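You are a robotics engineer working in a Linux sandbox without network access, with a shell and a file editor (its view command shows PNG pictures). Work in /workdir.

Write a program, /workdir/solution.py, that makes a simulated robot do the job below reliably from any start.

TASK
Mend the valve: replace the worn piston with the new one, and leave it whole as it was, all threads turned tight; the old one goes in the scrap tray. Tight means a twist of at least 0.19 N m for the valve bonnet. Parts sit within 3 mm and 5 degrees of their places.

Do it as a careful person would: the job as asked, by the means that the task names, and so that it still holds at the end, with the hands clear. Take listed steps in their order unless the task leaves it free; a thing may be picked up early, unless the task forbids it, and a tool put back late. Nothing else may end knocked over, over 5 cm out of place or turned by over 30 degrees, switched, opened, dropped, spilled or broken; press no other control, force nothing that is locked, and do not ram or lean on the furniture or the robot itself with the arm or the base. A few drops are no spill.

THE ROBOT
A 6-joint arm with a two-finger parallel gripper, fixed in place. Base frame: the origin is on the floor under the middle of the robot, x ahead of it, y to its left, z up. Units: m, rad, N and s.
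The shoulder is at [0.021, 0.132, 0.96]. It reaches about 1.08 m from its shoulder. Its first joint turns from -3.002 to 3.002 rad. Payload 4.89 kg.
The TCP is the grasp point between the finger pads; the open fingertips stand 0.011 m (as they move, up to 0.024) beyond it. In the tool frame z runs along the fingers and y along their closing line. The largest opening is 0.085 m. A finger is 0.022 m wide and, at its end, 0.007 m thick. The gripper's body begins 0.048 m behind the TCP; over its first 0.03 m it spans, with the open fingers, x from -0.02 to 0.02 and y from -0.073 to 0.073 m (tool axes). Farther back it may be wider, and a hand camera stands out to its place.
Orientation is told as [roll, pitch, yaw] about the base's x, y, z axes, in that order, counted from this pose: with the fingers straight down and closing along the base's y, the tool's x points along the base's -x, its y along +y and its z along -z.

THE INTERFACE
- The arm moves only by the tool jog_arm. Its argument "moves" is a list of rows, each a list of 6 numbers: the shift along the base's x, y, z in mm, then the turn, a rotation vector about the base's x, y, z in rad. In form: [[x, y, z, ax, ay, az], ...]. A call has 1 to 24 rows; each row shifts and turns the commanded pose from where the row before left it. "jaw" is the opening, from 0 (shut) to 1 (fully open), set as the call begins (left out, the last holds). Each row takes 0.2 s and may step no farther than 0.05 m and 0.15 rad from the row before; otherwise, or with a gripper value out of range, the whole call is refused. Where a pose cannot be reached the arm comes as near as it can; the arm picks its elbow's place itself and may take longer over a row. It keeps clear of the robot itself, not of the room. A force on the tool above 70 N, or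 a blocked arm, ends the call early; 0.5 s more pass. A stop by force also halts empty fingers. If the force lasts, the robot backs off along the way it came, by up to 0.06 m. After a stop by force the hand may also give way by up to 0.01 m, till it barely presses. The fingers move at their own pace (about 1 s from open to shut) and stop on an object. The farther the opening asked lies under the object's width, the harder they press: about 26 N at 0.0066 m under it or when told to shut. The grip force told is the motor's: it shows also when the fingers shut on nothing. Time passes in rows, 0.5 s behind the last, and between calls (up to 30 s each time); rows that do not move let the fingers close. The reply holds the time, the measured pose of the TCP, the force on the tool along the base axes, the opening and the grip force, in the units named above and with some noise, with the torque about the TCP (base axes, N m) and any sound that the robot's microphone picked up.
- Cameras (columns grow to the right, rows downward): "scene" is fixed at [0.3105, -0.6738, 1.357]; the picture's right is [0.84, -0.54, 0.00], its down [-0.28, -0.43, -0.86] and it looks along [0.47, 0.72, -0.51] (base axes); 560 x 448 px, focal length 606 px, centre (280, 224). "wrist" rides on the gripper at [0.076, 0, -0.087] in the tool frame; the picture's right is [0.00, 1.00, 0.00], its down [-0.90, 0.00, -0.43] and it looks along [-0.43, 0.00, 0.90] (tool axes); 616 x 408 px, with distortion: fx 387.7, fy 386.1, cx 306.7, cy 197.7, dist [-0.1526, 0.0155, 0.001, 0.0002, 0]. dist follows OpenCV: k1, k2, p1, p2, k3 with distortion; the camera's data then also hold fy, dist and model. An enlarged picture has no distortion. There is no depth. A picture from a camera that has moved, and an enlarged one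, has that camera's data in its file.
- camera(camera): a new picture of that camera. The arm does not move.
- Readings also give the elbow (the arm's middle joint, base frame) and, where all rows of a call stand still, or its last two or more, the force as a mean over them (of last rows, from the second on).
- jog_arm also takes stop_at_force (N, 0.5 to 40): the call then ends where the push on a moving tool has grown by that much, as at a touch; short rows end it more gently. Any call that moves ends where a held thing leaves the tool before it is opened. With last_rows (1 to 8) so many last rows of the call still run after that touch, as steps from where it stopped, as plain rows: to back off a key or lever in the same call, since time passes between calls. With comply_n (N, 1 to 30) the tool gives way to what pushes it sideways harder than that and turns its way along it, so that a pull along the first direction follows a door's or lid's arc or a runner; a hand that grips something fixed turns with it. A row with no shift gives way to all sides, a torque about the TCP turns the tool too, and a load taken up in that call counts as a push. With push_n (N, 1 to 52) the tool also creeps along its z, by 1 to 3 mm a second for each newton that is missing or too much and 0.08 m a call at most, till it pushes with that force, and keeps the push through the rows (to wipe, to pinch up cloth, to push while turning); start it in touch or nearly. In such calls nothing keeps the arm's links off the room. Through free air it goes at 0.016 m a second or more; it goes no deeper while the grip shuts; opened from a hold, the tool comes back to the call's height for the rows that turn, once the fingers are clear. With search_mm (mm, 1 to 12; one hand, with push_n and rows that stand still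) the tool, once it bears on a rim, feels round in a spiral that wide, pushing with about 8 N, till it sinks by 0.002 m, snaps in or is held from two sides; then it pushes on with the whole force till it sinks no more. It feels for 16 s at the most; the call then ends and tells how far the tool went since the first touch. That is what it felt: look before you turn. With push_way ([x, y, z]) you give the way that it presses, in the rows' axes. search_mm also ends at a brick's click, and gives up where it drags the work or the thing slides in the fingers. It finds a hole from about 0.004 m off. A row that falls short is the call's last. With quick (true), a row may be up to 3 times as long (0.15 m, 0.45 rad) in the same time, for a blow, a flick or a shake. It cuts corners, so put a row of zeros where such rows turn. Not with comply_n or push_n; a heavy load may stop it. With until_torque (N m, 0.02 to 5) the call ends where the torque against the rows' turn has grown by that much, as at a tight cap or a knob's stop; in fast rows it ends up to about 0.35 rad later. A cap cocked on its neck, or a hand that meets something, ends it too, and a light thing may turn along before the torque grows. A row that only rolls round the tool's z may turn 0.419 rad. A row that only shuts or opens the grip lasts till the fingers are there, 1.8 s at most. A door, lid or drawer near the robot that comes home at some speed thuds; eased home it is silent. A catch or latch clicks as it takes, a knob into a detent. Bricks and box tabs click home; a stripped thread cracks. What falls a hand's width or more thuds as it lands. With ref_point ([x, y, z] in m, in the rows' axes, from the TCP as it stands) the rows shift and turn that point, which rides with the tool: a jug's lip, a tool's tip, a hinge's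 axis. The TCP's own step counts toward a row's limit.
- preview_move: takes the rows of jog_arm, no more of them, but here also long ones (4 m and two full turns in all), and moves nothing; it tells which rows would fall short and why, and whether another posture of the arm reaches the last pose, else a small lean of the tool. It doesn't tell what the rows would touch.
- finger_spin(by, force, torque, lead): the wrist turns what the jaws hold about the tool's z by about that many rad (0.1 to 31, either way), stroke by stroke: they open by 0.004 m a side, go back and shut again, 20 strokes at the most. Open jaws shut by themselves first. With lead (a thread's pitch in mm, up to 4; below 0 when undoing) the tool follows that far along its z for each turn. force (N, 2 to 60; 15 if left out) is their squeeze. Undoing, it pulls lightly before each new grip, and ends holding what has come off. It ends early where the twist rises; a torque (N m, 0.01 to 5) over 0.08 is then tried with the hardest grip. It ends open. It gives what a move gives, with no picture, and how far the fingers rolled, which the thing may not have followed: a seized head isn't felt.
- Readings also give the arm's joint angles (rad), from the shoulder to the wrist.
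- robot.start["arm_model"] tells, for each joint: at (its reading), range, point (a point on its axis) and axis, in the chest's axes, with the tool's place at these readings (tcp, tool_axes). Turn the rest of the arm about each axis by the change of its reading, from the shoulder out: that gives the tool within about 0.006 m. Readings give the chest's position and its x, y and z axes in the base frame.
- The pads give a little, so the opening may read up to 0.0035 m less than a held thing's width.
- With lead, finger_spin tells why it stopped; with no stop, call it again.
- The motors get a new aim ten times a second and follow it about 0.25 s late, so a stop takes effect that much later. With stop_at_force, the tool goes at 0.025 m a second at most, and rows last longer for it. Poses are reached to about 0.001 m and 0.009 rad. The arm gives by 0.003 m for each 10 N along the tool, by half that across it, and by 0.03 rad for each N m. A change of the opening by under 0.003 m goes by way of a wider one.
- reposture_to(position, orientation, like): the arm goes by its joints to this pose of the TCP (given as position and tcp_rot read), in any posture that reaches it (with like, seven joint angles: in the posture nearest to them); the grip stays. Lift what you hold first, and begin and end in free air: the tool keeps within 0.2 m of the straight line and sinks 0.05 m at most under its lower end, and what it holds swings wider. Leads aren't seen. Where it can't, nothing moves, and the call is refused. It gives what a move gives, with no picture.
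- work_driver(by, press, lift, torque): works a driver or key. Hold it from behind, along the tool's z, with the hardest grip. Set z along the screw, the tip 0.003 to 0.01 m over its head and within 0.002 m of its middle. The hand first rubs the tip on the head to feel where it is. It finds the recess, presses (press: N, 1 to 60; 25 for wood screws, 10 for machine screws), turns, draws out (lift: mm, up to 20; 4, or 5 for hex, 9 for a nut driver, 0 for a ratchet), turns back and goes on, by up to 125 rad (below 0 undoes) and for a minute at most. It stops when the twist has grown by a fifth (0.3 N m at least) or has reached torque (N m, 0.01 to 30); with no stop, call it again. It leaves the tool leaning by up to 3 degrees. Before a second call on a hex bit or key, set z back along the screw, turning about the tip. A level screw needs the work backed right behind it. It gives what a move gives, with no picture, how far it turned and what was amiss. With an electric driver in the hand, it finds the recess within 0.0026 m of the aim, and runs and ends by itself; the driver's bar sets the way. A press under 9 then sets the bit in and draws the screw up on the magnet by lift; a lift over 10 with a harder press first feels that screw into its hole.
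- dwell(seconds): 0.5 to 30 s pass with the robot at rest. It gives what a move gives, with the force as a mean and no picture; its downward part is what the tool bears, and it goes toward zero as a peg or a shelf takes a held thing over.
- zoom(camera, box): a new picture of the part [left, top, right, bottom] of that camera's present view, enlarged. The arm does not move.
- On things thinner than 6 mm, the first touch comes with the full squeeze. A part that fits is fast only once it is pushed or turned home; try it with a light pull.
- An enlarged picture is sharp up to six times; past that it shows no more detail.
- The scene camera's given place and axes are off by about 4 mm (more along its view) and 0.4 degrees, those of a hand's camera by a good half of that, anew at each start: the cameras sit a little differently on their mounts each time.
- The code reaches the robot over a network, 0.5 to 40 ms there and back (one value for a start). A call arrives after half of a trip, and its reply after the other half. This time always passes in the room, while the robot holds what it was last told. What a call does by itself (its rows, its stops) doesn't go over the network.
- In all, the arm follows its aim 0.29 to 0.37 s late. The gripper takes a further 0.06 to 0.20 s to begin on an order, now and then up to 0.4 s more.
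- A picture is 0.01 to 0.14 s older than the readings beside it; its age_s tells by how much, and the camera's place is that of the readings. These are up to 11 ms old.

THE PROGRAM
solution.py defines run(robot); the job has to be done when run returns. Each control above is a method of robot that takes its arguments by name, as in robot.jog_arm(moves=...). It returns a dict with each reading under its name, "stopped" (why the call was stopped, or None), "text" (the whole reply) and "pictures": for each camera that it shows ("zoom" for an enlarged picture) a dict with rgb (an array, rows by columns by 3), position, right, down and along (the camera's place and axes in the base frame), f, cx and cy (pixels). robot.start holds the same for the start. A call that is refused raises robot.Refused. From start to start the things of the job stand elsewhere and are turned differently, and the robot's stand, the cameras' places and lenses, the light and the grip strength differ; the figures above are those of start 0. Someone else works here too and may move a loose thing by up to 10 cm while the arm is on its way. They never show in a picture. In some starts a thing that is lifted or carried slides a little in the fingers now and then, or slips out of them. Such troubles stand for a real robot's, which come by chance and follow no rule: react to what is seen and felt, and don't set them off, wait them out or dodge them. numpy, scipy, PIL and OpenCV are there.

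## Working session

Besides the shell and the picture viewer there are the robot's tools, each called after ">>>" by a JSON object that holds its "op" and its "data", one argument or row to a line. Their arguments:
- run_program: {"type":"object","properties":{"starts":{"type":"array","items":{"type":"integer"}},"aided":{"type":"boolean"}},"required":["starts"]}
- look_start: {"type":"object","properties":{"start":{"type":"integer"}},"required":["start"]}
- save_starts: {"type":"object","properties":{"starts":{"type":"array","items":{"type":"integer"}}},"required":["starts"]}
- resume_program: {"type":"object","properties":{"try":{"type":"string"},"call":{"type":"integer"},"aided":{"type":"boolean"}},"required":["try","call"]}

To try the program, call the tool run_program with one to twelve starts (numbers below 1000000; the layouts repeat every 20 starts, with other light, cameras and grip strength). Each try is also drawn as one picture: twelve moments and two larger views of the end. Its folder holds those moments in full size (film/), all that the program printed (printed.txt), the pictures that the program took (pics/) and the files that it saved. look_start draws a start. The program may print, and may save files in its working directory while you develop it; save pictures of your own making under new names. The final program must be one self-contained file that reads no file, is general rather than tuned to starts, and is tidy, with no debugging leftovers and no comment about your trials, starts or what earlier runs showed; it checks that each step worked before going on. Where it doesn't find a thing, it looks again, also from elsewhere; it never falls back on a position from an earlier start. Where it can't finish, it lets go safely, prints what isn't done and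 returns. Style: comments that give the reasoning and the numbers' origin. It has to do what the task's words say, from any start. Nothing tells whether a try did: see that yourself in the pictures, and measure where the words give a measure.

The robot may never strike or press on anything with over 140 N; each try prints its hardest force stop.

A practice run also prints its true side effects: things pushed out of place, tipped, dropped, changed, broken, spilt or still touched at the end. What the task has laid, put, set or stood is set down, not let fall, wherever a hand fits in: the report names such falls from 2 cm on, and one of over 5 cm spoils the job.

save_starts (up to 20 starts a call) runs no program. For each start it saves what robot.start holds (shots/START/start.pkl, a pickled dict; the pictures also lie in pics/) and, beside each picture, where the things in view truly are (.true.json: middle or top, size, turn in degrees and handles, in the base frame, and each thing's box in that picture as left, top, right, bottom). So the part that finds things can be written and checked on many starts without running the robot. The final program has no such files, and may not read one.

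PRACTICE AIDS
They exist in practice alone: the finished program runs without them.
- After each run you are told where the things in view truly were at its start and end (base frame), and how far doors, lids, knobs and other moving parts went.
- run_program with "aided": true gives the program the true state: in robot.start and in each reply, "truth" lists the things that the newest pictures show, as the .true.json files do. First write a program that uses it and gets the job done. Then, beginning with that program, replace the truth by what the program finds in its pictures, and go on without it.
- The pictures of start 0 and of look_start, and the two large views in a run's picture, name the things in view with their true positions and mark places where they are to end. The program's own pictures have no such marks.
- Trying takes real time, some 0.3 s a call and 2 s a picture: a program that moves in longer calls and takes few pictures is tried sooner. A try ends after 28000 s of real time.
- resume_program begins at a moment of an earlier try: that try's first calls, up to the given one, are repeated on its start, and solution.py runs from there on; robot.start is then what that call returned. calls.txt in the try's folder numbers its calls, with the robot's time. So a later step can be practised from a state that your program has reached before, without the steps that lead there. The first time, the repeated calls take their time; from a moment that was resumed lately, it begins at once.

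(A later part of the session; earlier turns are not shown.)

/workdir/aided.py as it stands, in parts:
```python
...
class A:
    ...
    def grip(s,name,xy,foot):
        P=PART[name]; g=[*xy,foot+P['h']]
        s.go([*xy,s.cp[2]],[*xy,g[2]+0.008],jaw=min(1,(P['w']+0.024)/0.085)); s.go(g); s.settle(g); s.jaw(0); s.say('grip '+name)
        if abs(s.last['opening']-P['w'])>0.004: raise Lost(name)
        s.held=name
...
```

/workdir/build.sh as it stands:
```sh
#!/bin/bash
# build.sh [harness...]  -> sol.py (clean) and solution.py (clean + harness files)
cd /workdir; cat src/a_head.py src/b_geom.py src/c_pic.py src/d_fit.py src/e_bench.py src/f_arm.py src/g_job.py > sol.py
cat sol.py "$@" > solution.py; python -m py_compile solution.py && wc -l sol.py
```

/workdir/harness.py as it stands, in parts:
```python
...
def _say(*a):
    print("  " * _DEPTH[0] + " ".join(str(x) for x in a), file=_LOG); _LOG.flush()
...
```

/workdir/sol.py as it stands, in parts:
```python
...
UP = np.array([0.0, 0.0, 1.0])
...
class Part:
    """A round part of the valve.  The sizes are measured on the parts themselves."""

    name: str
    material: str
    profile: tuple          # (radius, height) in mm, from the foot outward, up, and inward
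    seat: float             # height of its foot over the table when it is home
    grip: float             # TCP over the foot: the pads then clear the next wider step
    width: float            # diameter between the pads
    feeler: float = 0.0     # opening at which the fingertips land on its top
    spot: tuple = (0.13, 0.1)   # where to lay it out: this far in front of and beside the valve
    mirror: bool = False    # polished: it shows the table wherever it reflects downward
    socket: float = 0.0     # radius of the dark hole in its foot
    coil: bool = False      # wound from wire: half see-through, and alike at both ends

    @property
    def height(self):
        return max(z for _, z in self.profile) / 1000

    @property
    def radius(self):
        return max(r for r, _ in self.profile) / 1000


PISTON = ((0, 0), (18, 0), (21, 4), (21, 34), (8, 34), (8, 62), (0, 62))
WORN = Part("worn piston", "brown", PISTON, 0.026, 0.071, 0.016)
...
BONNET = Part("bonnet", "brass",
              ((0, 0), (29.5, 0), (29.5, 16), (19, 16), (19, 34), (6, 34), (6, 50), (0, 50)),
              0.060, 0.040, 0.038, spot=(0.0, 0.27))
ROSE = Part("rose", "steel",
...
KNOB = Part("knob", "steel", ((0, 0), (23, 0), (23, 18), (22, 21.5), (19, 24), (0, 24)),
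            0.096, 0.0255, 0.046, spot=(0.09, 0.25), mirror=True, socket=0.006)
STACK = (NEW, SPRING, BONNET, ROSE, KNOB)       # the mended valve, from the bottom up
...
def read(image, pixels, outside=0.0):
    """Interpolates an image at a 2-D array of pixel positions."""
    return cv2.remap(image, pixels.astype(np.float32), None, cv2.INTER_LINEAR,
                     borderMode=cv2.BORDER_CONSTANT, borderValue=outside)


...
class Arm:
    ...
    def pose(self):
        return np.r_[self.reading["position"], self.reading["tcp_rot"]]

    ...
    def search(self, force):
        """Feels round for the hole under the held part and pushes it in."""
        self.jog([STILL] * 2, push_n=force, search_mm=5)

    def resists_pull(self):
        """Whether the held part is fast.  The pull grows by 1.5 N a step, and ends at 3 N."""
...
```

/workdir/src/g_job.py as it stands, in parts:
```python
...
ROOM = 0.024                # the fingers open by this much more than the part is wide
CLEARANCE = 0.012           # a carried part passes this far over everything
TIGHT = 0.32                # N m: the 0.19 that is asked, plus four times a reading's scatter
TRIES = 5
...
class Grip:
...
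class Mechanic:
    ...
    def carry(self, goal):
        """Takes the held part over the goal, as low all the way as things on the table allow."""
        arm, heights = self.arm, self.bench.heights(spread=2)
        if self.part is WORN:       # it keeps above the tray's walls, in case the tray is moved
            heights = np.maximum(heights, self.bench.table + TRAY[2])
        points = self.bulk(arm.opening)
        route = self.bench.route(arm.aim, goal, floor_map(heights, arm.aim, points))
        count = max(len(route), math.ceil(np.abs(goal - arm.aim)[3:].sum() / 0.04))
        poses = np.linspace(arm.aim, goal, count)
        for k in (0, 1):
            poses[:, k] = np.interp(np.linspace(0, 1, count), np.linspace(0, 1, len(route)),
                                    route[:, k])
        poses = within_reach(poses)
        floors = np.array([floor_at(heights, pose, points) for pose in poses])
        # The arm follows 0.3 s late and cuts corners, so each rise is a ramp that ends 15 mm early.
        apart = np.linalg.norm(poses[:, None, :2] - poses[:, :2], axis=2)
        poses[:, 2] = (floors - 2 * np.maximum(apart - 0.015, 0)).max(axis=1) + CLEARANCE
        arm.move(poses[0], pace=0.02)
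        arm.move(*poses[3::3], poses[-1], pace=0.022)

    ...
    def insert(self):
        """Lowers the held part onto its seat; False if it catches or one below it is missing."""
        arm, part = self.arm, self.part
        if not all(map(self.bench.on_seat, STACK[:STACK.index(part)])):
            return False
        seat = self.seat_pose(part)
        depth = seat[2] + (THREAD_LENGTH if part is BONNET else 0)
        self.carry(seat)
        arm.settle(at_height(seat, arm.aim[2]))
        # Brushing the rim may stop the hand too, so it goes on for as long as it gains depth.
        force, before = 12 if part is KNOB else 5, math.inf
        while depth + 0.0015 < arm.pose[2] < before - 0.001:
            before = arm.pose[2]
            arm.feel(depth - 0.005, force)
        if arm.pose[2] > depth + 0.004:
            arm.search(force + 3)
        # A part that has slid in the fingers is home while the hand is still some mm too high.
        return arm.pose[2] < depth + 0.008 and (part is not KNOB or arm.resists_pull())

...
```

```bash
cd /workdir && cat src/e_bench.py; ls runs | sed 's/_start.*//' | uniq -c | tr '\n' ' '; for r in $(ls runs | sed 's/_start.*//' | uniq); do d=$(ls -d runs/${r}_* | head -1); echo "$r exp=$(ls runs/${r}_*/exp.txt 2>/dev/null | wc -l) inject=$(grep -c -i 'inject\|_DROP' $d/solution.py) $(ls -d runs/${r}_* | sed 's/.*start//' | tr '\n' ',')"; done
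```

```text
# ------------------------------------------------------------------------------ map of the table

class Bench:
    """What is known of the table and of the things on it."""

    def __init__(self, valve):
        self.valve = valve                              # x, y, table height, yaw
        self.views = np.zeros(GRID.shape[:2])           # how many pictures show each cell
        self.bare = np.zeros(GRID.shape[:2])            # in how many of them it is table top
        self.tray = None                                # x, y, yaw
        self.places = {}                                # Part -> Place; a held part has none
        self.top = np.ones(GRID.shape[:2], bool)        # the table's extent
        self.leaflet = np.zeros(GRID.shape[:2])         # its height over the table

    @property
    def table(self):
        return self.valve[2]

    def home(self, part):
        return standing(part, self.valve[:3] + part.seat * UP)

    def note(self, picture):
        """Enters where this picture shows the table top."""
        self.views += picture.sample(picture.seen, plan(self.table))
        self.bare += picture.sample(picture.shows("table"), plan(self.table))

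    def outline_table(self):
        """Works out the table's extent and the leaflet's place from the pictures noted so far."""
        bare = self.bare / np.maximum(self.views, 1)
        patches = ndimage.label(ndimage.binary_opening(bare > 0.5, iterations=2))[0]
        largest = patches == np.argmax(np.bincount(patches[patches > 0]))
        hull = cv2.convexHull(cv2.findNonZero(largest.astype(np.uint8)))
        self.top = cv2.fillConvexPoly(np.zeros(bare.shape, np.uint8), hull, 1) > 0

        def lower_edge(points):
            depth, side = points[..., 0], np.abs(points[..., 1]) - LEAFLET[1] / 2
            front, back = (depth < 0) & (depth > -0.03), (depth > 0) & (depth < 0.03)
            return back & (side < 0), front & (side < 0), back & (side > 0) & (side < 0.03)

        covered = (np.minimum(self.views, 1) - bare) * (GRID[..., 0] > self.valve[0] + 0.03)
        edge, score = spot([covered, bare, bare], lower_edge, 45)
        if score > 0.25:
            points = local(GRID, edge)
            under = beyond(points - [LEAFLET[0] / 2, 0], LEAFLET) < 0.005
            # It leans back by 27 degrees, so it rises by 2 for each 1 of depth.
            self.leaflet = under * np.clip(2 * points[..., 0], 0, LEAFLET[2])

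    def body_points(self):
        return np.vstack([box_points(PIPE, self.valve[:3], self.valve[3]),
                          surface(BODY, 0.003)[0] + self.valve[:3]])

    def heights(self, spread, without=None):
        """Height of the highest thing in each cell, widened by `spread` cells."""
        things = [self.body_points(), box_points(PLATE, self.valve[:3], self.valve[3])]
        things += [part_points(part, place) for part, place in self.places.items()
                   if part is not without]
        if self.tray is not None:
            box = box_points(TRAY, np.r_[self.tray[:2], self.table], self.tray[2])
            things.append(box[~self.in_tray(box, 0.006) | (box[:, 2] <= self.table)])
        points = np.vstack(things)
        heights = self.table + self.leaflet
        np.maximum.at(heights, cells(points), points[:, 2])
        reach = np.hypot(*np.mgrid[-spread:spread + 1, -spread:spread + 1]) <= spread + 0.3
        return cv2.dilate(heights, reach.astype(np.uint8))

    def in_tray(self, points, margin):
        """Whether points lie over the tray, at least `margin` from its outer walls."""
        return beyond(local(points, self.tray), TRAY) < -margin

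    def ground(self, xy):
        """Height of what a loose part stands on there: the tray's floor, the plate or the table."""
        if beyond(local(xy, self.valve), PLATE) < 0:
            return self.table + PLATE[2]
        return self.table + TRAY_FLOOR * (self.tray is not None and self.in_tray(xy, 0.0))

    def at_valve(self, xy):
        return np.linalg.norm(xy[:2] - self.valve[:2]) < 0.05

    def in_pipe(self, point):
        return beyond(local(point, self.valve), PIPE) < -0.005 and point[2] < self.table + PIPE[2]

    def under_rose(self, part):
        """Whether the part lies so near the valve that lifting it would take the rose along."""
        offset = self.places[part].centre - self.valve[:3]
        return (self.on_seat(ROSE) and offset[2] < ROSE.seat
                and math.hypot(*offset[:2]) < ROSE.radius + part.radius + 0.015)

    def on_seat(self, part):
        place = self.places[part]
        return place.upright and math.dist(place.centre, self.home(part).centre) < 0.01

    def sighting(self, part, picture):
        # Dim brass and the fringes of brass and copper look like the worn piston's brown.
        others = [(self.body_points(), ("brass", "copper", "brown", "plate"))]
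        # The plate's screws are steel, and its edges blur to the same tint.
        screws = SCREWS / 2 * [[1, 1, 0], [1, -1, 0], [-1, 1, 0], [-1, -1, 0]] + PLATE[2] * UP
        screws = self.valve[:3] + Rotation.from_rotvec(self.valve[3] * UP).apply(screws)
        edges = plate_outline(self.valve, picture.told_origin)[0]
        others.append((np.vstack([screws, edges, edges + PLATE[2] / 2 * UP]), ("steel",)))
        for other, place in self.places.items():
            if other is not part:
                others.append((part_points(other, place, 0.004), (other.material, "brown")))
        # Floor, wall and leaflet are grey like steel; the leaflet's upper row has coloured parts.
        grey = part.material == "steel"
        open_view = (self.room(with_leaflet=grey) > 0.007)[cells(picture.under(self.table))]
        face = (self.leaflet > (0 if grey else 0.1)) & (self.leaflet < LEAFLET[2])
        open_view &= picture.cover(plan(self.table + self.leaflet)[face], 0.007) == 0
        return Sighting(part, picture, others, open_view)

    def room(self, with_leaflet=True):
        """How far each cell lies from the table's edges and, if asked, from the leaflet."""
        return ndimage.distance_transform_edt(self.top & (self.leaflet * with_leaflet == 0)) * CELL

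    def route(self, start, goal, floor):
        """Points from start to goal on which a part that slips is least likely to be lost."""
        # Each 2 cm of height count like the way once more; so does each 1 cm near an edge.
        fall = (floor - floor.min()) / 0.02
        # A part glances off the valve outward: behind it is the leaflet, in front of it the floor.
        outward = GRID - self.valve[:2]
        fall *= 2 - np.cos(np.arctan2(outward[..., 1], outward[..., 0]))
        edge = np.maximum(0.07 - self.room(with_leaflet=False), 0) / 0.01
        toll = 1 + fall + edge + 100 * ~reach_map((0, 0, 0))
        number = np.arange(toll.size).reshape(toll.shape)
        pairs = [(number[1:], number[:-1], 1), (number[:, 1:], number[:, :-1], 1),
                 (number[1:, 1:], number[:-1, :-1], 1.42), (number[1:, :-1], number[:-1, 1:], 1.42)]
        links = [(a.ravel(), b.ravel(), length * (toll.flat[a.ravel()] + toll.flat[b.ravel()]))
                 for a, b, length in pairs]
        first, second, cost = (np.concatenate(column) for column in zip(*links))
        graph = sparse.csr_matrix((cost, (first, second)), shape=(toll.size, toll.size))
        onward = csgraph.dijkstra(graph, directed=False, indices=number[cells(goal)],
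                                  return_predecessors=True)[1]
        points, cell = [start[:2]], onward[number[cells(start)]]
        while cell >= 0:
            points.append(GRID.reshape(-1, 2)[cell])
            cell = onward[cell]
        return np.array(points[:-1] + [goal[:2]] if len(points) > 1 else [start[:2], goal[:2]])


@functools.cache
def reach_map(angles):
    """For each cell, whether the hand can be over it at these angles."""
    poses = np.c_[plan(NOMINAL_TABLE).reshape(-1, 3), np.tile(angles, (GRID.size // 2, 1))]
    with np.errstate(invalid="ignore"):     # some of these put the wrist into the robot's column
        return reachable(poses).reshape(GRID.shape[:2])


def floor_at(heights, pose, points):
    """The lowest TCP height at which the points that ride with the hand clear everything."""
    points = attitude(pose).apply(points)
    return (heights[cells(points + pose[:3])] - points[:, 2]).max()


def floor_map(heights, pose, points):
    """`floor_at` for each cell, with the hand turned as in `pose`."""
    points = attitude(pose).apply(points)
    index = np.rint(points[:, :2] / CELL).astype(int)
    pad = np.abs(index).max()
    underside = np.full((2 * pad + 1, 2 * pad + 1), np.inf)
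    np.minimum.at(underside, tuple((index + pad).T), points[:, 2])
    padded, floor = np.pad(heights, pad, mode="edge"), np.full(heights.shape, -np.inf)
    for i, j in np.argwhere(np.isfinite(underside)):
        window = padded[i:i + heights.shape[0], j:j + heights.shape[1]]
        np.maximum(floor, window - underside[i, j], out=floor)
    return floor
      1 002       1 003       1 004       1 005       1 006       1 007       1 008       1 009       4 010      12 011       1 012       2 013      12 014      12 015      12 016       4 017      12 018      12 019       1 020       1 021       1 022      12 023      12 024      12 025       4 026      12 027       1 028       1 029       1 030       2 031       8 032       8 033       4 034       2 035       6 036       8 037       8 038       6 039       8 040       2 041       4 042       4 043      12 044       1 045       1 046       1 047       1 048 002 exp=0 inject=0 0,
003 exp=0 inject=0 0,
004 exp=0 inject=0 0,
005 exp=0 inject=0 0,
006 exp=0 inject=0 0,
007 exp=0 inject=0 0,
008 exp=0 inject=0 0,
009 exp=0 inject=0 0,
010 exp=0 inject=0 1,2,3,6,
011 exp=0 inject=0 10,11,12,13,14,15,16,4,5,7,8,9,
012 exp=1 inject=0 2,
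013 exp=2 inject=0 0,17,
014 exp=12 inject=0 1,11,13,15,17,18,19,3,6,7,8,9,
015 exp=12 inject=3 0,1,10,12,13,2,4,5,6,7,8,9,
016 exp=12 inject=0 100,101,102,103,104,105,106,107,108,109,110,111,
017 exp=4 inject=0 0,103,110,5,
018 exp=0 inject=0 0,1,10,11,12,2,3,4,6,7,8,9,
019 exp=12 inject=3 112,113,114,115,116,117,118,119,120,121,122,123,
020 exp=0 inject=0 116,
021 exp=0 inject=0 116,
022 exp=0 inject=0 0,
023 exp=12 inject=3 0,1,10,14,19,2,3,4,5,6,7,9,
024 exp=12 inject=3 0,1,10,14,19,2,3,4,5,6,7,9,
025 exp=12 inject=3 1,11,12,13,15,16,17,19,6,7,8,9,
026 exp=4 inject=3 0,11,19,3,
027 exp=12 inject=0 200,201,202,203,204,205,206,207,208,209,210,211,
028 exp=1 inject=0 6,
029 exp=1 inject=0 1,
030 exp=1 inject=0 1,
031 exp=2 inject=0 1,6,
032 exp=8 inject=0 0,10,19,2,3,4,7,9,
033 exp=8 inject=0 0,11,13,15,17,2,5,8,
034 exp=4 inject=0 11,13,2,5,
035 exp=2 inject=0 13,2,
036 exp=6 inject=0 1,11,13,2,5,8,
037 exp=8 inject=3 10,11,19,2,3,6,7,9,
038 exp=8 inject=3 300,301,302,303,304,305,306,307,
039 exp=6 inject=0 11,14,17,2,303,6,
040 exp=8 inject=1 0,1,12,16,4,5,8,9,
041 exp=2 inject=0 0,2,
042 exp=4 inject=0 0,13,2,6,
043 exp=4 inject=0 0,13,2,6,
044 exp=0 inject=0 408,409,410,411,412,413,414,415,416,417,418,419,
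045 exp=0 inject=0 419,
046 exp=0 inject=0 419,
047 exp=0 inject=0 419,
048 exp=0 inject=0 413,
```

```bash
cd /workdir && cat > slides.py <<'E'
import re,glob,collections,numpy as np,sys
GR={'knob':0.0255,'rose':0.04,'bonnet':0.04,'spring':0.037,'worn piston':0.071,'new piston':0.071}
H=collections.defaultdict(list); S=collections.defaultdict(list)
for f in sorted(glob.glob('runs/*/exp.txt')):
    if f[5:8]<sys.argv[1]: continue
    L=open(f).read().split('\n'); part=None; up=False
    for i,l in enumerate(L):
        m=re.search(r'HELD (.*) \[([^\]]*)\] tilt (\d+)',l)
        if m and up: H[m.group(1)].append((float(m.group(2).split()[2]),int(m.group(3)),f[5:-8]))
        m=re.search(r'> pinch (.*?) P\(',l)
        if m: part=m.group(1); up='end None' in l
        if ('> set_down' in l) and up and i+1<len(L):
            m=re.search(r'feel ([\d.]+) 3 = True.* p\[([^\]]*)\]',L[i+1])
            if m: S[part].append((round(1000*(float(m.group(2).split()[2])-float(m.group(1))-0.02),1),f[5:-8]))
for p,v in H.items(): print('HELD',p,len(v),'median',np.median([a[0] for a in v]),sorted([a for a in v if a[0]<-5])[:14])
for p,v in S.items(): print('SET',p,len(v),'median',np.median([a[0] for a in v]),sorted([a for a in v if a[0]>6])[::-1][:14])
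E
python slides.py 014; python nat2.py 014 | awk '{print $2,$3,$4}' | sed 's/ carry//; s/ feel//' | sort | uniq -c; python nat2.py 014 | cut -c1-170 | head -70
```

```text
HELD knob 136 median -1.2 [(-17.9, 4, '024_start9'), (-14.3, 0, '032_start4'), (-14.0, 0, '040_start4'), (-14.0, 1, '025_start7'), (-13.5, 1, '025_start7'), (-13.3, 0, '024_start9'), (-6.9, 2, '025_start7')]
HELD rose 198 median -0.6499999999999999 [(-5.9, 1, '034_start11')]
HELD bonnet 91 median -0.7 [(-14.0, 36, '025_start1'), (-9.7, 0, '040_start8'), (-6.4, 2, '024_start9'), (-5.8, 0, '025_start1')]
HELD spring 66 median -0.9 []
HELD worn piston 51 median -1.0 []
HELD new piston 38 median -0.7 []
SET knob 128 median 0.2 [(13.8, '032_start4'), (13.3, '040_start4'), (12.8, '027_start209'), (12.6, '025_start7'), (12.1, '024_start9'), (8.3, '043_start13'), (8.1, '043_start0'), (7.5, '043_start6'), (7.4, '043_start2')]
SET rose 181 median -0.2 []
SET bonnet 86 median -0.15000000000000002 [(61.3, '040_start0'), (13.1, '027_start201'), (11.9, '038_start302'), (11.8, '027_start200'), (10.1, '038_start307'), (6.6, '024_start9')]
SET spring 69 median 0.1 []
SET worn piston 62 median 3.9 [(6.7, '027_start200')]
SET new piston 20 median 0.2 []
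      4 put_on bonnet
      1 put_on bonnet search
      2 put_on knob
      3 put_on new pisto
      5 put_on rose
      8 put_on spring
      1 put_on worn pist
      4 scrap [
      1 scrap [-0.
      1 scrap [-0.001
      1 scrap [-0.054
      1 scrap [-0.144
      1 scrap [0.001
      9 take_off bonnet
      9 take_off knob
     15 take_off rose
      2 take_off spring
014_start1 put_on bonnet carry [-0.002 -0.004  0.139] dt 4 d 0.232 dz 0.099 -> [-0.215  0.021  0.024] 0
014_start15 take_off bonnet carry [-0.133  0.16   0.052] dt 12 d 0.215 dz -0.052 -> [-0.109  0.11   0.023] 0
014_start7 put_on new pisto carry [-0.033  0.003  0.154] dt 2 d 0.119 dz 0.083 -> [-0.104  0.062  0.02 ] 91
014_start8 put_on bonnet search [0.002 0.003 0.122] dt 22 d 0.258 dz 0.082 
014_start9 put_on spring carry [-0.032  0.     0.14 ] dt 3 d 0.156 dz 0.103 
015_start4 take_off knob carry [-0.086  0.001  0.117] dt 6 d 0.086 dz -0.003 -> [-0.182 -0.06   0.012] 2
015_start4 put_on new pisto carry [-0.091 -0.111  0.082] dt 4 d 0.109 dz 0.011 -> [-0.121 -0.134  0.02 ] 90
015_start7 put_on bonnet carry [-0.049  0.039  0.135] dt 5 d 0.180 dz 0.096 -> [-0.085  0.061  0.023] 0
015_start7 put_on rose carry [-0.121  0.041  0.064] dt 6 d 0.283 dz 0.025 -> [-0.12   0.098  0.013] 0
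015_start8 put_on spring carry [-0.072  0.017  0.094] dt 3 d 0.054 dz 0.050 -> [-0.072  0.028  0.013] 7
015_start9 scrap carry [-0.054 -0.136  0.119] dt 8 d 0.148 dz 0.022 -> [-0.127 -0.075  0.02 ] 90
016_start102 take_off bonnet carry [-0.132  0.157  0.058] dt 14 d 0.210 dz -0.046 -> [-0.127  0.157  0.023] 0
016_start104 scrap carry [ 0.045 -0.223  0.119] dt 10 d 0.229 dz 0.022 -> [ 0.055 -0.157  0.03 ] 1
016_start105 put_on rose carry [-0.136  0.28   0.052] dt 2 d 0.011 dz 0.011 -> [-0.136  0.28   0.013] 0
016_start105 put_on rose carry [-0.078  0.001  0.155] dt 7 d 0.308 dz 0.115 -> [-0.114  0.019  0.013] 0
016_start106 take_off rose carry [-0.136  0.23   0.052] dt 11 d 0.273 dz -0.054 -> [-0.132  0.194  0.013] 1
016_start107 put_on rose carry [-0.12   0.172  0.052] dt 4 d 0.109 dz 0.012 -> [-0.119  0.234  0.013] 0
016_start111 take_off knob carry [-0.095  0.058  0.039] dt 7 d 0.139 dz -0.083 -> [-0.075  0.104  0.016] 12
016_start111 take_off rose carry [-0.121  0.076  0.051] dt 8 d 0.153 dz -0.054 -> [-0.121  0.025  0.013] 0
019_start119 take_off bonnet carry [-0.135  0.159  0.058] dt 4 d 0.052 dz 0.018 -> [-0.133  0.159  0.025] 0
019_start119 put_on spring carry [-0.022  0.001  0.135] dt 5 d 0.159 dz 0.099 -> [-0.076  0.011  0.013] 7
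024_start4 put_on spring carry [0.069 0.009 0.101] dt 6 d 0.189 dz 0.064 -> [0.084 0.041 0.013] 0
024_start9 scrap carry [ 0.047 -0.195  0.117] dt 9 d 0.203 dz 0.021 -> [ 0.066 -0.185  0.02 ] 90
024_start9 put_on bonnet carry [-0.003  0.269  0.06 ] dt 8 d 0.251 dz 0.015 -> [-0.001  0.269  0.025] 0
024_start9 put_on knob feel [-0.09   0.252  0.046] dt 6 d 0.032 dz 0.020 -> [-0.095  0.246  0.012] 0
025_start1 take_off knob carry [-0.017  0.201  0.047] dt 10 d 0.216 dz -0.076 -> [-0.006  0.203  0.012] 0
025_start1 scrap feel [0.001 0.    0.135] dt 3 d 0.038 dz 0.038 -> [0.    0.    0.057] 0
025_start11 take_off bonnet feel [0.137 0.071 0.059] dt 3 d 0.032 dz 0.032 -> [0.141 0.075 0.019] 123
025_start11 scrap feel [-0.    -0.     0.128] dt 3 d 0.031 dz 0.031 -> [0.    0.    0.057] 0
025_start7 take_off bonnet carry [-0.089  0.175  0.075] dt 4 d 0.037 dz 0.037 -> [-0.098  0.182  0.019] 120
025_start9 put_on new pisto carry [-0.054 -0.146  0.085] dt 5 d 0.129 dz 0.013 -> [-0.072 -0.143  0.02 ] 90
027_start200 scrap carry [ 0.012 -0.281  0.119] dt 10 d 0.282 dz 0.022 -> [-0.084 -0.198  0.021] 88
027_start208 take_off knob carry [0.017 0.001 0.147] dt 4 d 0.030 dz 0.025 -> [0.    0.    0.108] 0
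027_start208 take_off knob carry [0.025 0.198 0.047] dt 8 d 0.213 dz -0.075 -> [0.053 0.199 0.012] 0
027_start208 put_on spring carry [0.081 0.054 0.049] dt 5 d 0.144 dz 0.012 -> [0.074 0.125 0.013] 0
027_start209 take_off rose carry [-0.128  0.035  0.066] dt 8 d 0.139 dz -0.041 -> [-0.111  0.01   0.014] 0
027_start209 put_on bonnet carry [0.006 0.001 0.14 ] dt 8 d 0.288 dz 0.100 -> [ 0.086 -0.013  0.024] 0
027_start209 put_on knob carry [0.077 0.141 0.041] dt 5 d 0.194 dz 0.015 -> [0.009 0.17  0.012] 0
032_start7 take_off rose carry [-0.139  0.351  0.122] dt 8 d 0.180 dz 0.081 -> [-0.151  0.251  0.015] 177
033_start11 take_off rose carry [-0.142  0.085  0.125] dt 6 d 0.128 dz 0.088 -> [-0.139  0.056  0.014] 180
033_start11 take_off rose carry [-0.14   0.154  0.119] dt 8 d 0.178 dz 0.081 -> [-0.138  0.023  0.014] 179
033_start11 take_off rose carry [ 0.121 -0.031  0.078] dt 4 d 0.039 dz 0.039 -> [0.116 0.018 0.014] 180
033_start15 take_off rose carry [-0.126  0.272  0.077] dt 3 d 0.040 dz 0.039 -> [-0.114  0.357  0.023] 47
033_start8 take_off rose carry [-0.124  0.359  0.118] dt 8 d 0.159 dz 0.076 -> [-0.133  0.276  0.016] 174
033_start8 take_off rose carry [-0.127  0.335  0.127] dt 6 d 0.102 dz 0.089 -> [-0.139  0.271  0.016] 175
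033_start8 take_off rose carry [-0.134  0.315  0.096] dt 3 d 0.060 dz 0.060 -> [-0.079  0.238  0.012] 0
033_start8 take_off rose carry [-0.142  0.277  0.079] dt 3 d 0.042 dz 0.042 -> [-0.133  0.334  0.014] 180
034_start11 take_off rose carry [-0.135  0.103  0.052] dt 7 d 0.128 dz 0.012 -> [-0.076  0.262  0.012] 0
036_start1 take_off knob carry [0.091 0.038 0.083] dt 6 d 0.106 dz -0.038 -> [ 0.075 -0.038  0.023] 83
036_start1 take_off knob feel [ 0.08  -0.047  0.106] dt 6 d 0.068 dz 0.068 -> [0.093 0.007 0.011] 179
036_start1 take_off knob carry [-0.109  0.236  0.053] dt 6 d 0.030 dz 0.026 -> [-0.129  0.225  0.011] 178
036_start11 take_off rose carry [-0.129  0.038  0.061] dt 8 d 0.142 dz -0.045 -> [-0.101  0.013  0.014] 0
036_start8 take_off rose feel [-0.144 -0.214  0.071] dt 3 d 0.032 dz 0.032 -> [-0.145 -0.218  0.014] 0
037_start9 put_on rose carry [-0.082  0.163  0.059] dt 5 d 0.084 dz 0.018 -> [-0.122  0.132  0.014] 0
038_start301 take_off bonnet carry [-0.     0.     0.139] dt 10 d 0.035 dz 0.034 -> [0.    0.    0.085] 0
038_start301 scrap carry [-0.144  0.284  0.119] dt 3 d 0.047 dz 0.047 -> [-0.145  0.332  0.02 ] 89
038_start301 put_on spring carry [0.079 0.023 0.077] dt 6 d 0.169 dz 0.039 -> [0.085 0.07  0.013] 0
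038_start302 take_off spring carry [0.036 0.171 0.05 ] dt 8 d 0.181 dz -0.047 -> [0.089 0.11  0.013] 0
038_start302 scrap carry [ 0.061 -0.088  0.084] dt 4 d 0.047 dz 0.047 -> [ 0.072 -0.079  0.031] 0
038_start302 put_on spring carry [0.086 0.107 0.049] dt 5 d 0.109 dz 0.013 -> [0.049 0.14  0.013] 0
038_start303 scrap carry [-0.001  0.     0.154] dt 5 d 0.057 dz 0.057 -> [0.    0.    0.057] 0
039_start303 take_off bonnet carry [0.064 0.056 0.111] dt 12 d 0.088 dz 0.008 -> [0.076 0.07  0.019] 127
039_start303 take_off bonnet carry [0.001 0.271 0.058] dt 6 d 0.176 dz 0.017 -> [-0.009  0.269  0.025] 0
039_start303 put_on worn pist carry [0.059 0.09  0.118] dt 6 d 0.147 dz 0.047 -> [0.036 0.199 0.02 ] 90
040_start4 take_off knob carry [-0.108  0.219  0.056] dt 3 d 0.021 dz 0.021 -> [-0.108  0.227  0.023] 92
040_start8 take_off bonnet carry [0.036 0.222 0.058] dt 15 d 0.230 dz -0.051 -> [0.079 0.153 0.025] 0
040_start9 take_off spring carry [0.001 0.174 0.049] dt 10 d 0.180 dz -0.048 -> [0.012 0.176 0.013] 0
040_start9 put_on spring carry [ 0.005 -0.     0.139] dt 8 d 0.200 dz 0.102 -> [0.103 0.051 0.012] 90
```

```bash
cd /workdir && grep -n "CLEARANCE" src/*.py && python - <<'E'
import re
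def sub(f,a,b):
    s=open(f).read(); assert s.count(a)==1,(f,a,s.count(a)); open(f,'w').write(s.replace(a,b))
g='src/b_geom.py'; j='src/g_job.py'
sub(g,'''    mirror: bool = False    # polished''','''    clearance: float = 0.012    # it is carried this far over everything, so a slip is a short fall
    mirror: bool = False    # polished''')
sub(g,'''PISTON = ((0, 0),''','''SLIDE = 0.02    # bonnet and knob can slide down by almost this much and still hang in the pads
PISTON = ((0, 0),''')
sub(g,'''0.060, 0.040, 0.038, spot=(0.0, 0.27))''','''0.060, 0.040, 0.038, spot=(0.0, 0.27), clearance=SLIDE)''')
sub(g,'''spot=(0.09, 0.25), mirror=True, socket=0.006)''','''spot=(0.09, 0.25), clearance=SLIDE, mirror=True, socket=0.006)''')
sub(j,'''CLEARANCE = 0.012           # a carried part passes this far over everything
''','')
sub(j,'''        poses[:, 2] = (floors - 2 * np.maximum(apart - 0.015, 0)).max(axis=1) + CLEARANCE''',
'''        poses[:, 2] = (floors - 2 * np.maximum(apart - 0.015, 0)).max(axis=1) + self.part.clearance''')
sub(j,'''        # A part that has slid in the fingers is home while the hand is still some mm too high.
        return arm.pose[2] < depth + 0.008 and (part is not KNOB or arm.resists_pull())''',
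'''        # A part that has slid in the fingers is home while the hand is still some mm too high.
        return arm.resists_pull() if part is KNOB else arm.pose[2] < depth + 0.008''')
E
cat > slide_t.py <<'E'

# practice only: the first grip for fitting the knob and the bonnet is taken too high, as after a slide
_SLID = set(); _FITTING = [None]
_po = Mechanic.put_on
def _po2(self, part):
    _FITTING[0] = part; return _po(self, part)
Mechanic.put_on = _po2
_pn = Mechanic.pinch
def _pn2(self, part, place, grip):
    if part is _FITTING[0] and part in (KNOB, BONNET) and part not in _SLID and grip.end is None:
        _SLID.add(part); d = 0.0115 if part is KNOB else 0.0125
        _say("SHALLOW", part.name); print("shallow", part.name)
        ok = _pn(self, part, place, Grip(grip.pose + [0, 0, d, 0, 0, 0], grip.width))
        if ok: self.load = self.load + d * UP
        return ok
    return _pn(self, part, place, grip)
Mechanic.pinch = _pn2
E
./build.sh harness.py slide_t.py; awk 'length>100' sol.py; diff final_044.py sol.py
```

```text
src/g_job.py:8:CLEARANCE = 0.012           # a carried part passes this far over everything
src/g_job.py:74:        poses[:, 2] = (floors - 2 * np.maximum(apart - 0.015, 0)).max(axis=1) + CLEARANCE
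1595 sol.py
57a58
>     clearance: float = 0.012    # it is carried this far over everything, so a slip is a short fall
70a72
> SLIDE = 0.02    # bonnet and knob can slide down by almost this much and still hang in the pads
78c80
<               0.060, 0.040, 0.038, spot=(0.0, 0.27))
---
>               0.060, 0.040, 0.038, spot=(0.0, 0.27), clearance=SLIDE)
83c85
<             0.096, 0.0255, 0.046, spot=(0.09, 0.25), mirror=True, socket=0.006)
---
>             0.096, 0.0255, 0.046, spot=(0.09, 0.25), clearance=SLIDE, mirror=True, socket=0.006)
967d968
< CLEARANCE = 0.012           # a carried part passes this far over everything
1033c1034
<         poses[:, 2] = (floors - 2 * np.maximum(apart - 0.015, 0)).max(axis=1) + CLEARANCE
---
>         poses[:, 2] = (floors - 2 * np.maximum(apart - 0.015, 0)).max(axis=1) + self.part.clearance
1526c1527
<         return arm.pose[2] < depth + 0.008 and (part is not KNOB or arm.resists_pull())
---
>         return arm.resists_pull() if part is KNOB else arm.pose[2] < depth + 0.008
```

>>> {"op": "run_program", "data": {
  "starts": [413,419,408,409,412,415],
  "aided": true
}}

```text
start 413: the program ran to its end; ended at 1013 s after 535 calls; force stops 0; side effects: none; picture: runs/049_start413/film.png
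truly, at the start (base frame, m): new piston middle [0.69, -0.22, 0.771], turned -83.0 degrees; chrome rose middle [0.74, -0.05, 0.821], turned -90.0 degrees; push knob middle [0.74, -0.05, 0.848], turned -90.0 degrees; scrap top [0.79, -0.32, 0.744], turned -90.0 degrees
truly, at the end (base frame, m): chrome rose middle [0.74, -0.05, 0.821], turned -90.0 degrees; push knob middle [0.74, -0.05, 0.848], turned -89.0 degrees; worn piston middle [0.774, -0.292, 0.775], turned -90.0 degrees; scrap top [0.79, -0.32, 0.744], turned -90.0 degrees
the new piston slipped
standing the new piston up
shallow bonnet
the bonnet slipped
shallow knob
The valve is mended.
robot time 1012.7 real 965 pics 90

start 419: the program ran to its end; ended at 615 s after 364 calls; force stops 0; side effects: none; picture: runs/049_start419/film.png
truly, at the start (base frame, m): new piston middle [0.72, -0.186, 0.771], turned -8.0 degrees; chrome rose middle [0.89, -0.1, 0.821], turned -90.0 degrees; push knob middle [0.89, -0.1, 0.848], turned -90.0 degrees; scrap top [0.829, -0.344, 0.744], turned -58.0 degrees
truly, at the end (base frame, m): chrome rose middle [0.89, -0.1, 0.821], turned -90.0 degrees; push knob middle [0.89, -0.1, 0.848], turned -90.0 degrees; worn piston middle [0.808, -0.323, 0.775], turned -89.0 degrees; scrap top [0.829, -0.345, 0.744], turned -58.0 degrees
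shallow bonnet
shallow knob
The valve is mended.
robot time 614.9 real 568 pics 47

start 408: the program ran to its end; ended at 656 s after 368 calls; force stops 0; side effects: none; picture: runs/049_start408/film.png
truly, at the start (base frame, m): new piston middle [0.674, -0.188, 0.771], turned 99.0 degrees; chrome rose middle [0.74, 0.0, 0.821], turned -90.0 degrees; push knob middle [0.74, 0.0, 0.848], turned -90.0 degrees; scrap top [0.772, -0.311, 0.744], turned -93.0 degrees; scrap tray middle [0.772, -0.311, 0.757], turned -93.0 degrees
truly, at the end (base frame, m): chrome rose middle [0.74, 0.0, 0.821], turned -90.0 degrees; push knob middle [0.74, 0.0, 0.848], turned -92.0 degrees; worn piston middle [0.764, -0.279, 0.775], turned -89.0 degrees; scrap top [0.772, -0.311, 0.744], turned -93.0 degrees; scrap tray middle [0.772, -0.311, 0.757], turned -93.0 degrees
shallow bonnet
shallow knob
The valve is mended.
robot time 655.7 real 604 pics 50

start 409: the program ran to its end; ended at 715 s after 417 calls; force stops 0; side effects: none; picture: runs/049_start409/film.png
truly, at the start (base frame, m): new piston middle [0.659, -0.201, 0.771], turned -56.0 degrees; chrome rose middle [0.84, -0.05, 0.821], turned -90.0 degrees; push knob middle [0.84, -0.05, 0.848], turned -90.0 degrees; scrap top [0.854, -0.364, 0.744], turned -79.0 degrees
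truly, at the end (base frame, m): chrome rose middle [0.841, -0.05, 0.821], turned -89.0 degrees; push knob middle [0.84, -0.05, 0.848], turned -90.0 degrees; worn piston middle [0.842, -0.338, 0.775], turned -90.0 degrees; scrap top [0.854, -0.364, 0.744], turned -79.0 degrees
shallow bonnet
the bonnet slipped
shallow knob
The valve is mended.
robot time 715.3 real 701 pics 52

start 412: the program ran to its end; ended at 849 s after 466 calls; force stops 0; side effects: none; picture: runs/049_start412/film.png
truly, at the start (base frame, m): new piston middle [0.654, -0.058, 0.771], turned 160.0 degrees; chrome rose middle [0.74, 0.1, 0.821], turned -90.0 degrees; push knob middle [0.74, 0.1, 0.848], turned -90.0 degrees; scrap top [0.777, -0.202, 0.744], turned -110.0 degrees
truly, at the end (base frame, m): chrome rose middle [0.741, 0.1, 0.821], turned -93.0 degrees; push knob middle [0.74, 0.1, 0.848], turned -90.0 degrees; worn piston middle [0.762, -0.214, 0.775], turned -90.0 degrees; scrap top [0.777, -0.202, 0.744], turned -110.0 degrees
shallow bonnet
the bonnet slipped
shallow knob
The valve is mended.
robot time 848.6 real 805 pics 76

start 415: the program ran to its end; ended at 824 s after 478 calls; force stops 0; side effects: none; picture: runs/049_start415/film.png
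truly, at the start (base frame, m): new piston middle [0.667, -0.109, 0.771], turned -19.0 degrees; chrome rose middle [0.79, 0.05, 0.821], turned -90.0 degrees; push knob middle [0.79, 0.05, 0.848], turned -90.0 degrees; scrap top [0.779, -0.209, 0.744], turned -91.0 degrees; scrap tray middle [0.779, -0.209, 0.757], turned -91.0 degrees
truly, at the end (base frame, m): chrome rose middle [0.791, 0.05, 0.821], turned -90.0 degrees; push knob middle [0.79, 0.05, 0.848], turned -92.0 degrees; worn piston middle [0.778, -0.182, 0.775], turned -85.0 degrees; scrap top [0.779, -0.209, 0.744], turned -91.0 degrees; scrap tray middle [0.779, -0.209, 0.757], turned -91.0 degrees
the bonnet slipped
shallow bonnet
the bonnet slipped
standing the bonnet up
shallow knob
the knob slipped
The valve is mended.
robot time 823.6 real 740 pics 67
```

```bash
cd /workdir && for s in 413 419 408 409 412 415; do echo "=== $s"; grep -A22 "SHALLOW bonnet" runs/049_start$s/exp.txt | grep -v "pic \|fit \|examine\|> find" | cut -c1-200; done
```

```text
=== 413
    SHALLOW bonnet
    > pinch bonnet P([0.7416 0.2218 0.7654] tilt 0 head 0) G([0.742 0.222 0.793 0.    0.    0.   ] w0.038 end None c0.0)
      < feel 0.7929 8 = False | t550.7 p[ 0.7417  0.2211  0.793  -0.002  -0.003   0.003 ] o0.0621 F[-0.3, 0.2, 0.1] Tz0.01
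      < shut_on 0.0380 0.0030 = True | t553.1 p[ 0.7418  0.2221  0.7936  0.004   0.004  -0.005 ] o0.0382 F[-0.2, 0.5, 0.3] Tz0.02
    < pinch = True | t553.1 p[ 0.7418  0.2221  0.7936  0.004   0.004  -0.005 ] o0.0382 F[-0.2, 0.5, 0.3] Tz0.02
    < feel 0.7949 25 = False | t554.0 p[ 0.7411  0.2215  0.7945  0.004   0.005  -0.005 ] o0.0382 F[-1.2, 0.1, -1.8] Tz0.01
  > insert 
    < carry [ 0.7402 -0.0501  0.8404  0.      0.      0.    ] = None | t563.0 p[ 0.7375 -0.051   0.8882 -0.002   0.      0.004 ] o0.0382 F[-0.1, 0.2, -1.6] Tz0.0
    HELD bonnet [  0.5   0.  -13.2] tilt 0
    < feel 0.8414 5 = True | t567.7 p[ 0.74   -0.05    0.8595  0.      0.002  -0.005 ] o0.0382 F[-0.3, 0.6, -2.8] Tz-0.02
    < feel 0.8414 5 = True | t568.7 p[ 0.74   -0.05    0.8595  0.      0.002  -0.005 ] o0.0382 F[-0.2, 0.0, -0.6] Tz0.01
      !! ['the tool went since the first touch: [-0.0003, 0.0, 0.0]', 'stopped in row 2: it sank and bears again, or is held from two sides; the commanded pose is now the measured one'] | t573.9 p[ 0.
    < search 8 = None | t573.9 p[ 0.7397 -0.05    0.8595  0.     -0.014  -0.007 ] o0.0382 F[0.8, 0.4, -1.5] Tz-0.03
  < insert = False | t573.9 p[ 0.7397 -0.05    0.8595  0.     -0.014  -0.007 ] o0.0382 F[0.8, 0.4, -1.5] Tz-0.03
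  > lay_out 
    < free_spot [0.7402 0.2199] (0,0,0) 0.0620 0.0295 = [0.74   0.22   0.7804 0.     0.     0.    ] | t573.9 p[ 0.7397 -0.05    0.8595  0.     -0.014  -0.007 ] o0.0382 F[0.8, 0.4, -1.5] Tz-0.03
      !! ['stopped in row 4: the held thing left the tool; the commanded pose is now the measured one'] | t575.2 p[ 0.7391 -0.0506  0.8852  0.001  -0.014  -0.005 ] o0.0 F[0.0, 0.1, 0.1] Tz-0.02
    X carry [0.74   0.22   0.7804 0.     0.     0.    ] Mishap('slipped') | t575.2 p[ 0.7391 -0.0506  0.8852  0.001  -0.014  -0.005 ] o0.0 F[0.0, 0.1, 0.1] Tz-0.02
  X lay_out Mishap('slipped') | t575.2 p[ 0.7391 -0.0506  0.8852  0.001  -0.014  -0.005 ] o0.0 F[0.0, 0.1, 0.1] Tz-0.02
  > recover slipped
  > take_off bonnet
    > fetch bonnet
=== 419
    SHALLOW bonnet
    > pinch bonnet P([0.8906 0.1713 0.7658] tilt 0 head 0) G([0.891 0.171 0.793 0.    0.    0.   ] w0.038 end None c0.0)
      < feel 0.7933 8 = False | t345.8 p[ 0.8902  0.1711  0.7937  0.     -0.002   0.002 ] o0.0623 F[-0.1, 0.1, -0.1] Tz-0.01
      < shut_on 0.0380 0.0030 = True | t347.3 p[ 0.8902  0.1713  0.794   0.     -0.004   0.002 ] o0.0379 F[-0.9, 0.2, 1.1] Tz0.01
    < pinch = True | t347.3 p[ 0.8902  0.1713  0.794   0.     -0.004   0.002 ] o0.0379 F[-0.9, 0.2, 1.1] Tz0.01
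    < feel 0.7953 25 = False | t348.1 p[ 0.8901  0.1712  0.7942  0.     -0.002   0.002 ] o0.0379 F[0.0, -0.3, -2.3] Tz0.02
  > insert 
    < carry [ 0.8903 -0.1001  0.8408  0.      0.      0.    ] = None | t355.8 p[ 0.8867 -0.0979  0.8882  0.     -0.004   0.01  ] o0.0379 F[0.1, -0.2, -2.0] Tz0.0
    HELD bonnet [  0.2  -0.1 -14.2] tilt 0
    < feel 0.8418 5 = True | t360.4 p[ 0.89   -0.1     0.8601  0.      0.      0.002 ] o0.037 F[-1.5, 0.3, -2.7] Tz-0.03
    < feel 0.8418 5 = True | t361.5 p[ 0.89   -0.1     0.8601  0.      0.002   0.002 ] o0.037 F[-1.4, 1.1, -1.1] Tz0.0
      !! ['the tool went since the first touch: [0.0001, 0.0, 0.0001]', 'stopped in row 2: it sank and bears again, or is held from two sides; the commanded pose is now the measured one'] | t367.4 p[ 
    < search 8 = None | t367.4 p[ 0.8901 -0.1     0.8601  0.      0.005   0.    ] o0.037 F[-0.9, -0.8, 0.7] Tz0.02
  < insert = False | t367.4 p[ 0.8901 -0.1     0.8601  0.      0.005   0.    ] o0.037 F[-0.9, -0.8, 0.7] Tz0.02
  > lay_out 
    < free_spot [0.8903 0.1699] (0,0,0) 0.0620 0.0295 = [0.89   0.17   0.7808 0.     0.     0.    ] | t367.4 p[ 0.8901 -0.1     0.8601  0.      0.005   0.    ] o0.037 F[-0.9, -0.8, 0.7] Tz0.02
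    < carry [0.89   0.17   0.7808 0.     0.     0.    ] = None | t375.5 p[0.8907 0.1702 0.7995 0.     0.003  0.    ] o0.0368 F[0.0, -0.3, -2.5] Tz0.0
    HELD bonnet [  0.3  -0.2 -14.5] tilt 0
    > set_down 
      < feel 0.7608 3 = True | t377.0 p[0.8904 0.1702 0.7945 0.     0.003  0.    ] o0.0368 F[-0.1, 0.0, -2.1] Tz0.01
=== 408
    SHALLOW bonnet
    > pinch bonnet P([0.7415 0.2712 0.7655] tilt 0 head 0) G([0.741 0.271 0.793 0.    0.    0.   ] w0.038 end None c0.0)
      < feel 0.7930 8 = False | t366.4 p[ 0.741   0.2707  0.7928  0.005  -0.002   0.004 ] o0.0625 F[0.5, -1.1, -0.3] Tz0.02
      < shut_on 0.0380 0.0030 = True | t368.9 p[ 0.7415  0.2712  0.7929 -0.002   0.005  -0.005 ] o0.0376 F[-0.9, -0.3, 0.9] Tz-0.01
    < pinch = True | t368.9 p[ 0.7415  0.2712  0.7929 -0.002   0.005  -0.005 ] o0.0376 F[-0.9, -0.3, 0.9] Tz-0.01
    < feel 0.7952 25 = False | t369.8 p[ 0.7415  0.2712  0.7943 -0.002   0.005  -0.005 ] o0.0376 F[0.0, 0.3, -1.9] Tz-0.01
  > insert 
    < carry [0.7406 0.     0.8405 0.     0.     0.    ] = None | t378.0 p[ 0.7436  0.0027  0.8887 -0.002   0.005   0.003 ] o0.0376 F[0.2, 0.0, -2.5] Tz0.0
    HELD bonnet [ -0.5   0.3 -12.7] tilt 0
    < feel 0.8415 5 = True | t383.5 p[ 0.7405 -0.0001  0.859  -0.002   0.005  -0.005 ] o0.0376 F[-0.3, 0.4, -2.8] Tz0.01
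    < feel 0.8415 5 = True | t384.5 p[ 0.7405 -0.0001  0.859  -0.002   0.005  -0.005 ] o0.0376 F[-1.0, 0.3, -0.9] Tz0.03
      !! ['the tool went since the first touch: [-0.0005, -0.0001, 0.0]', 'stopped in row 2: it sank and bears again, or is held from two sides; the commanded pose is now the measured one'] | t389.9 p
    < search 8 = None | t389.9 p[ 0.74   -0.0002  0.859   0.002  -0.015  -0.014 ] o0.0376 F[0.9, -0.4, -2.3] Tz0.02
  < insert = False | t389.9 p[ 0.74   -0.0002  0.859   0.002  -0.015  -0.014 ] o0.0376 F[0.9, -0.4, -2.3] Tz0.02
  > lay_out 
    < free_spot [0.7406 0.27  ] (0,0,0) 0.0620 0.0295 = [0.74   0.27   0.7805 0.     0.     0.    ] | t389.9 p[ 0.74   -0.0002  0.859   0.002  -0.015  -0.014 ] o0.0376 F[0.9, -0.4, -2.3] Tz0.02
    < carry [0.74   0.27   0.7805 0.     0.     0.    ] = None | t398.3 p[ 0.7404  0.2704  0.801  -0.002   0.003  -0.005 ] o0.0376 F[-0.3, -0.4, -2.3] Tz0.01
    HELD bonnet [ -0.4  -0.4 -13. ] tilt 1
    > set_down 
      < feel 0.7605 3 = True | t399.8 p[ 0.7401  0.2701  0.7933  0.      0.002  -0.005 ] o0.0376 F[-0.2, 0.0, -1.4] Tz0.01
=== 409
    SHALLOW bonnet
    > pinch bonnet P([0.8426 0.2207 0.7656] tilt 0 head 0) G([0.843 0.221 0.793 0.    0.    0.   ] w0.038 end None c0.0)
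      < feel 0.7931 8 = False | t345.5 p[ 0.8421  0.2208  0.7936  0.002  -0.002  -0.002 ] o0.0625 F[-0.3, 0.1, 0.4] Tz-0.01
      < shut_on 0.0380 0.0030 = True | t350.1 p[ 0.8423  0.2209  0.7937 -0.004  -0.005   0.    ] o0.0378 F[0.1, 0.9, 0.1] Tz0.01
    < pinch = True | t350.1 p[ 0.8423  0.2209  0.7937 -0.004  -0.005   0.    ] o0.0378 F[0.1, 0.9, 0.1] Tz0.01
    X feel 0.7947 25 Mishap('slipped') | t351.1 p[ 0.8425  0.2211  0.7976 -0.004  -0.005   0.    ] o0.0272 F[0.3, 0.8, 2.6] Tz0.05
  X fetch Mishap('slipped') | t351.1 p[ 0.8425  0.2211  0.7976 -0.004  -0.005   0.    ] o0.0272 F[0.3, 0.8, 2.6] Tz0.05
  > recover slipped
    !! ['stopped in row 1: the held thing left the tool; the commanded pose is now the measured one'] | t351.8 p[ 0.8429  0.2205  0.7982  0.     -0.004   0.    ] o0.0116 F[0.7, -0.2, 1.2] Tz0.0
    < feel 0.7656 3 = True | t352.8 p[ 0.8429  0.2205  0.7982  0.     -0.004   0.    ] o0.0116 F[-1.3, -0.3, 0.8] Tz0.01
  > take_off bonnet
    > fetch bonnet
          TRUE bonnet err mm [ 0.3 -0.1  0.6] tilt 0 yaw -138.0
=== 412
    SHALLOW bonnet
    > pinch bonnet P([0.7426 0.3693 0.7659] tilt 0 head 0) G([0.743 0.369 0.793 0.    0.    0.   ] w0.038 end None c0.0)
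      < feel 0.7934 8 = False | t347.9 p[0.7426 0.3706 0.7952 0.004  0.     0.002 ] o0.0625 F[-0.6, -0.4, 0.4] Tz0.02
      < shut_on 0.0380 0.0030 = True | t351.8 p[ 0.7434  0.37    0.7935  0.002   0.     -0.007 ] o0.0378 F[0.6, 0.0, 1.0] Tz-0.02
    < pinch = True | t351.8 p[ 0.7434  0.37    0.7935  0.002   0.     -0.007 ] o0.0378 F[0.6, 0.0, 1.0] Tz-0.02
    < feel 0.7945 25 = False | t352.6 p[ 0.7427  0.3693  0.7948  0.003   0.     -0.007 ] o0.0378 F[0.3, 0.1, -2.7] Tz0.0
  > insert 
    < carry [0.7403 0.0999 0.8409 0.     0.     0.    ] = None | t360.5 p[ 0.744   0.1011  0.8909 -0.002   0.004   0.002 ] o0.0378 F[0.2, 0.8, -1.1] Tz-0.02
    HELD bonnet [ -0.9  -0.1 -13.9] tilt 0
    < feel 0.8419 5 = True | t364.2 p[ 0.7404  0.0998  0.8601  0.005  -0.002   0.002 ] o0.0378 F[0.1, -0.3, -2.4] Tz-0.02
    < feel 0.8419 5 = True | t365.2 p[ 0.7404  0.0998  0.8602  0.005  -0.003   0.002 ] o0.0378 F[3.1, -1.7, -2.0] Tz0.02
      !! ['the tool went since the first touch: [-0.0024, 0.0002, 0.0043]', 'stopped in row 2: it sank and bears again, or is held from two sides; the commanded pose is now the measured one'] | t370.9
    X search 8 Mishap('slipped') | t370.9 p[ 0.7376  0.0999  0.8641 -0.002   0.004   0.002 ] o0.012 F[-0.4, -1.2, 0.4] Tz0.0
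  X insert Mishap('slipped') | t370.9 p[ 0.7376  0.0999  0.8641 -0.002   0.004   0.002 ] o0.012 F[-0.4, -1.2, 0.4] Tz0.0
  > recover slipped
    < feel 0.7659 3 = True | t372.7 p[ 0.7376  0.0999  0.8641 -0.002   0.002   0.002 ] o0.012 F[-0.2, 0.2, -2.6] Tz-0.02
  > take_off bonnet
    > fetch bonnet
=== 415
    SHALLOW bonnet
    > pinch bonnet P([0.7914 0.322  0.7657] tilt 0 head 0) G([0.791 0.322 0.793 0.    0.    0.   ] w0.038 end None c0.0)
      < feel 0.7932 8 = False | t386.2 p[ 0.7925  0.3227  0.7932 -0.004   0.005   0.004 ] o0.0625 F[-0.5, 0.6, 0.4] Tz0.02
      < shut_on 0.0380 0.0030 = True | t389.3 p[ 0.7911  0.3223  0.7935 -0.007  -0.004  -0.004 ] o0.0377 F[-0.1, 0.5, -0.1] Tz0.01
    < pinch = True | t389.3 p[ 0.7911  0.3223  0.7935 -0.007  -0.004  -0.004 ] o0.0377 F[-0.1, 0.5, -0.1] Tz0.01
    < feel 0.7952 25 = False | t390.1 p[ 0.7911  0.3224  0.7945 -0.007  -0.004  -0.004 ] o0.0377 F[-0.1, 0.3, -1.2] Tz-0.01
  > insert 
      !! ['stopped in row 3: the held thing left the tool; the commanded pose is now the measured one'] | t398.1 p[ 0.7937  0.0541  0.8894 -0.002   0.007   0.007 ] o0.0 F[0.1, -0.4, 0.6] Tz0.01
    X carry [0.79   0.0497 0.8407 0.     0.     0.    ] Mishap('slipped') | t398.1 p[ 0.7937  0.0541  0.8894 -0.002   0.007   0.007 ] o0.0 F[0.1, -0.4, 0.6] Tz0.01
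  X insert Mishap('slipped') | t398.1 p[ 0.7937  0.0541  0.8894 -0.002   0.007   0.007 ] o0.0 F[0.1, -0.4, 0.6] Tz0.01
  > recover slipped
  > take_off bonnet
    > fetch bonnet
```

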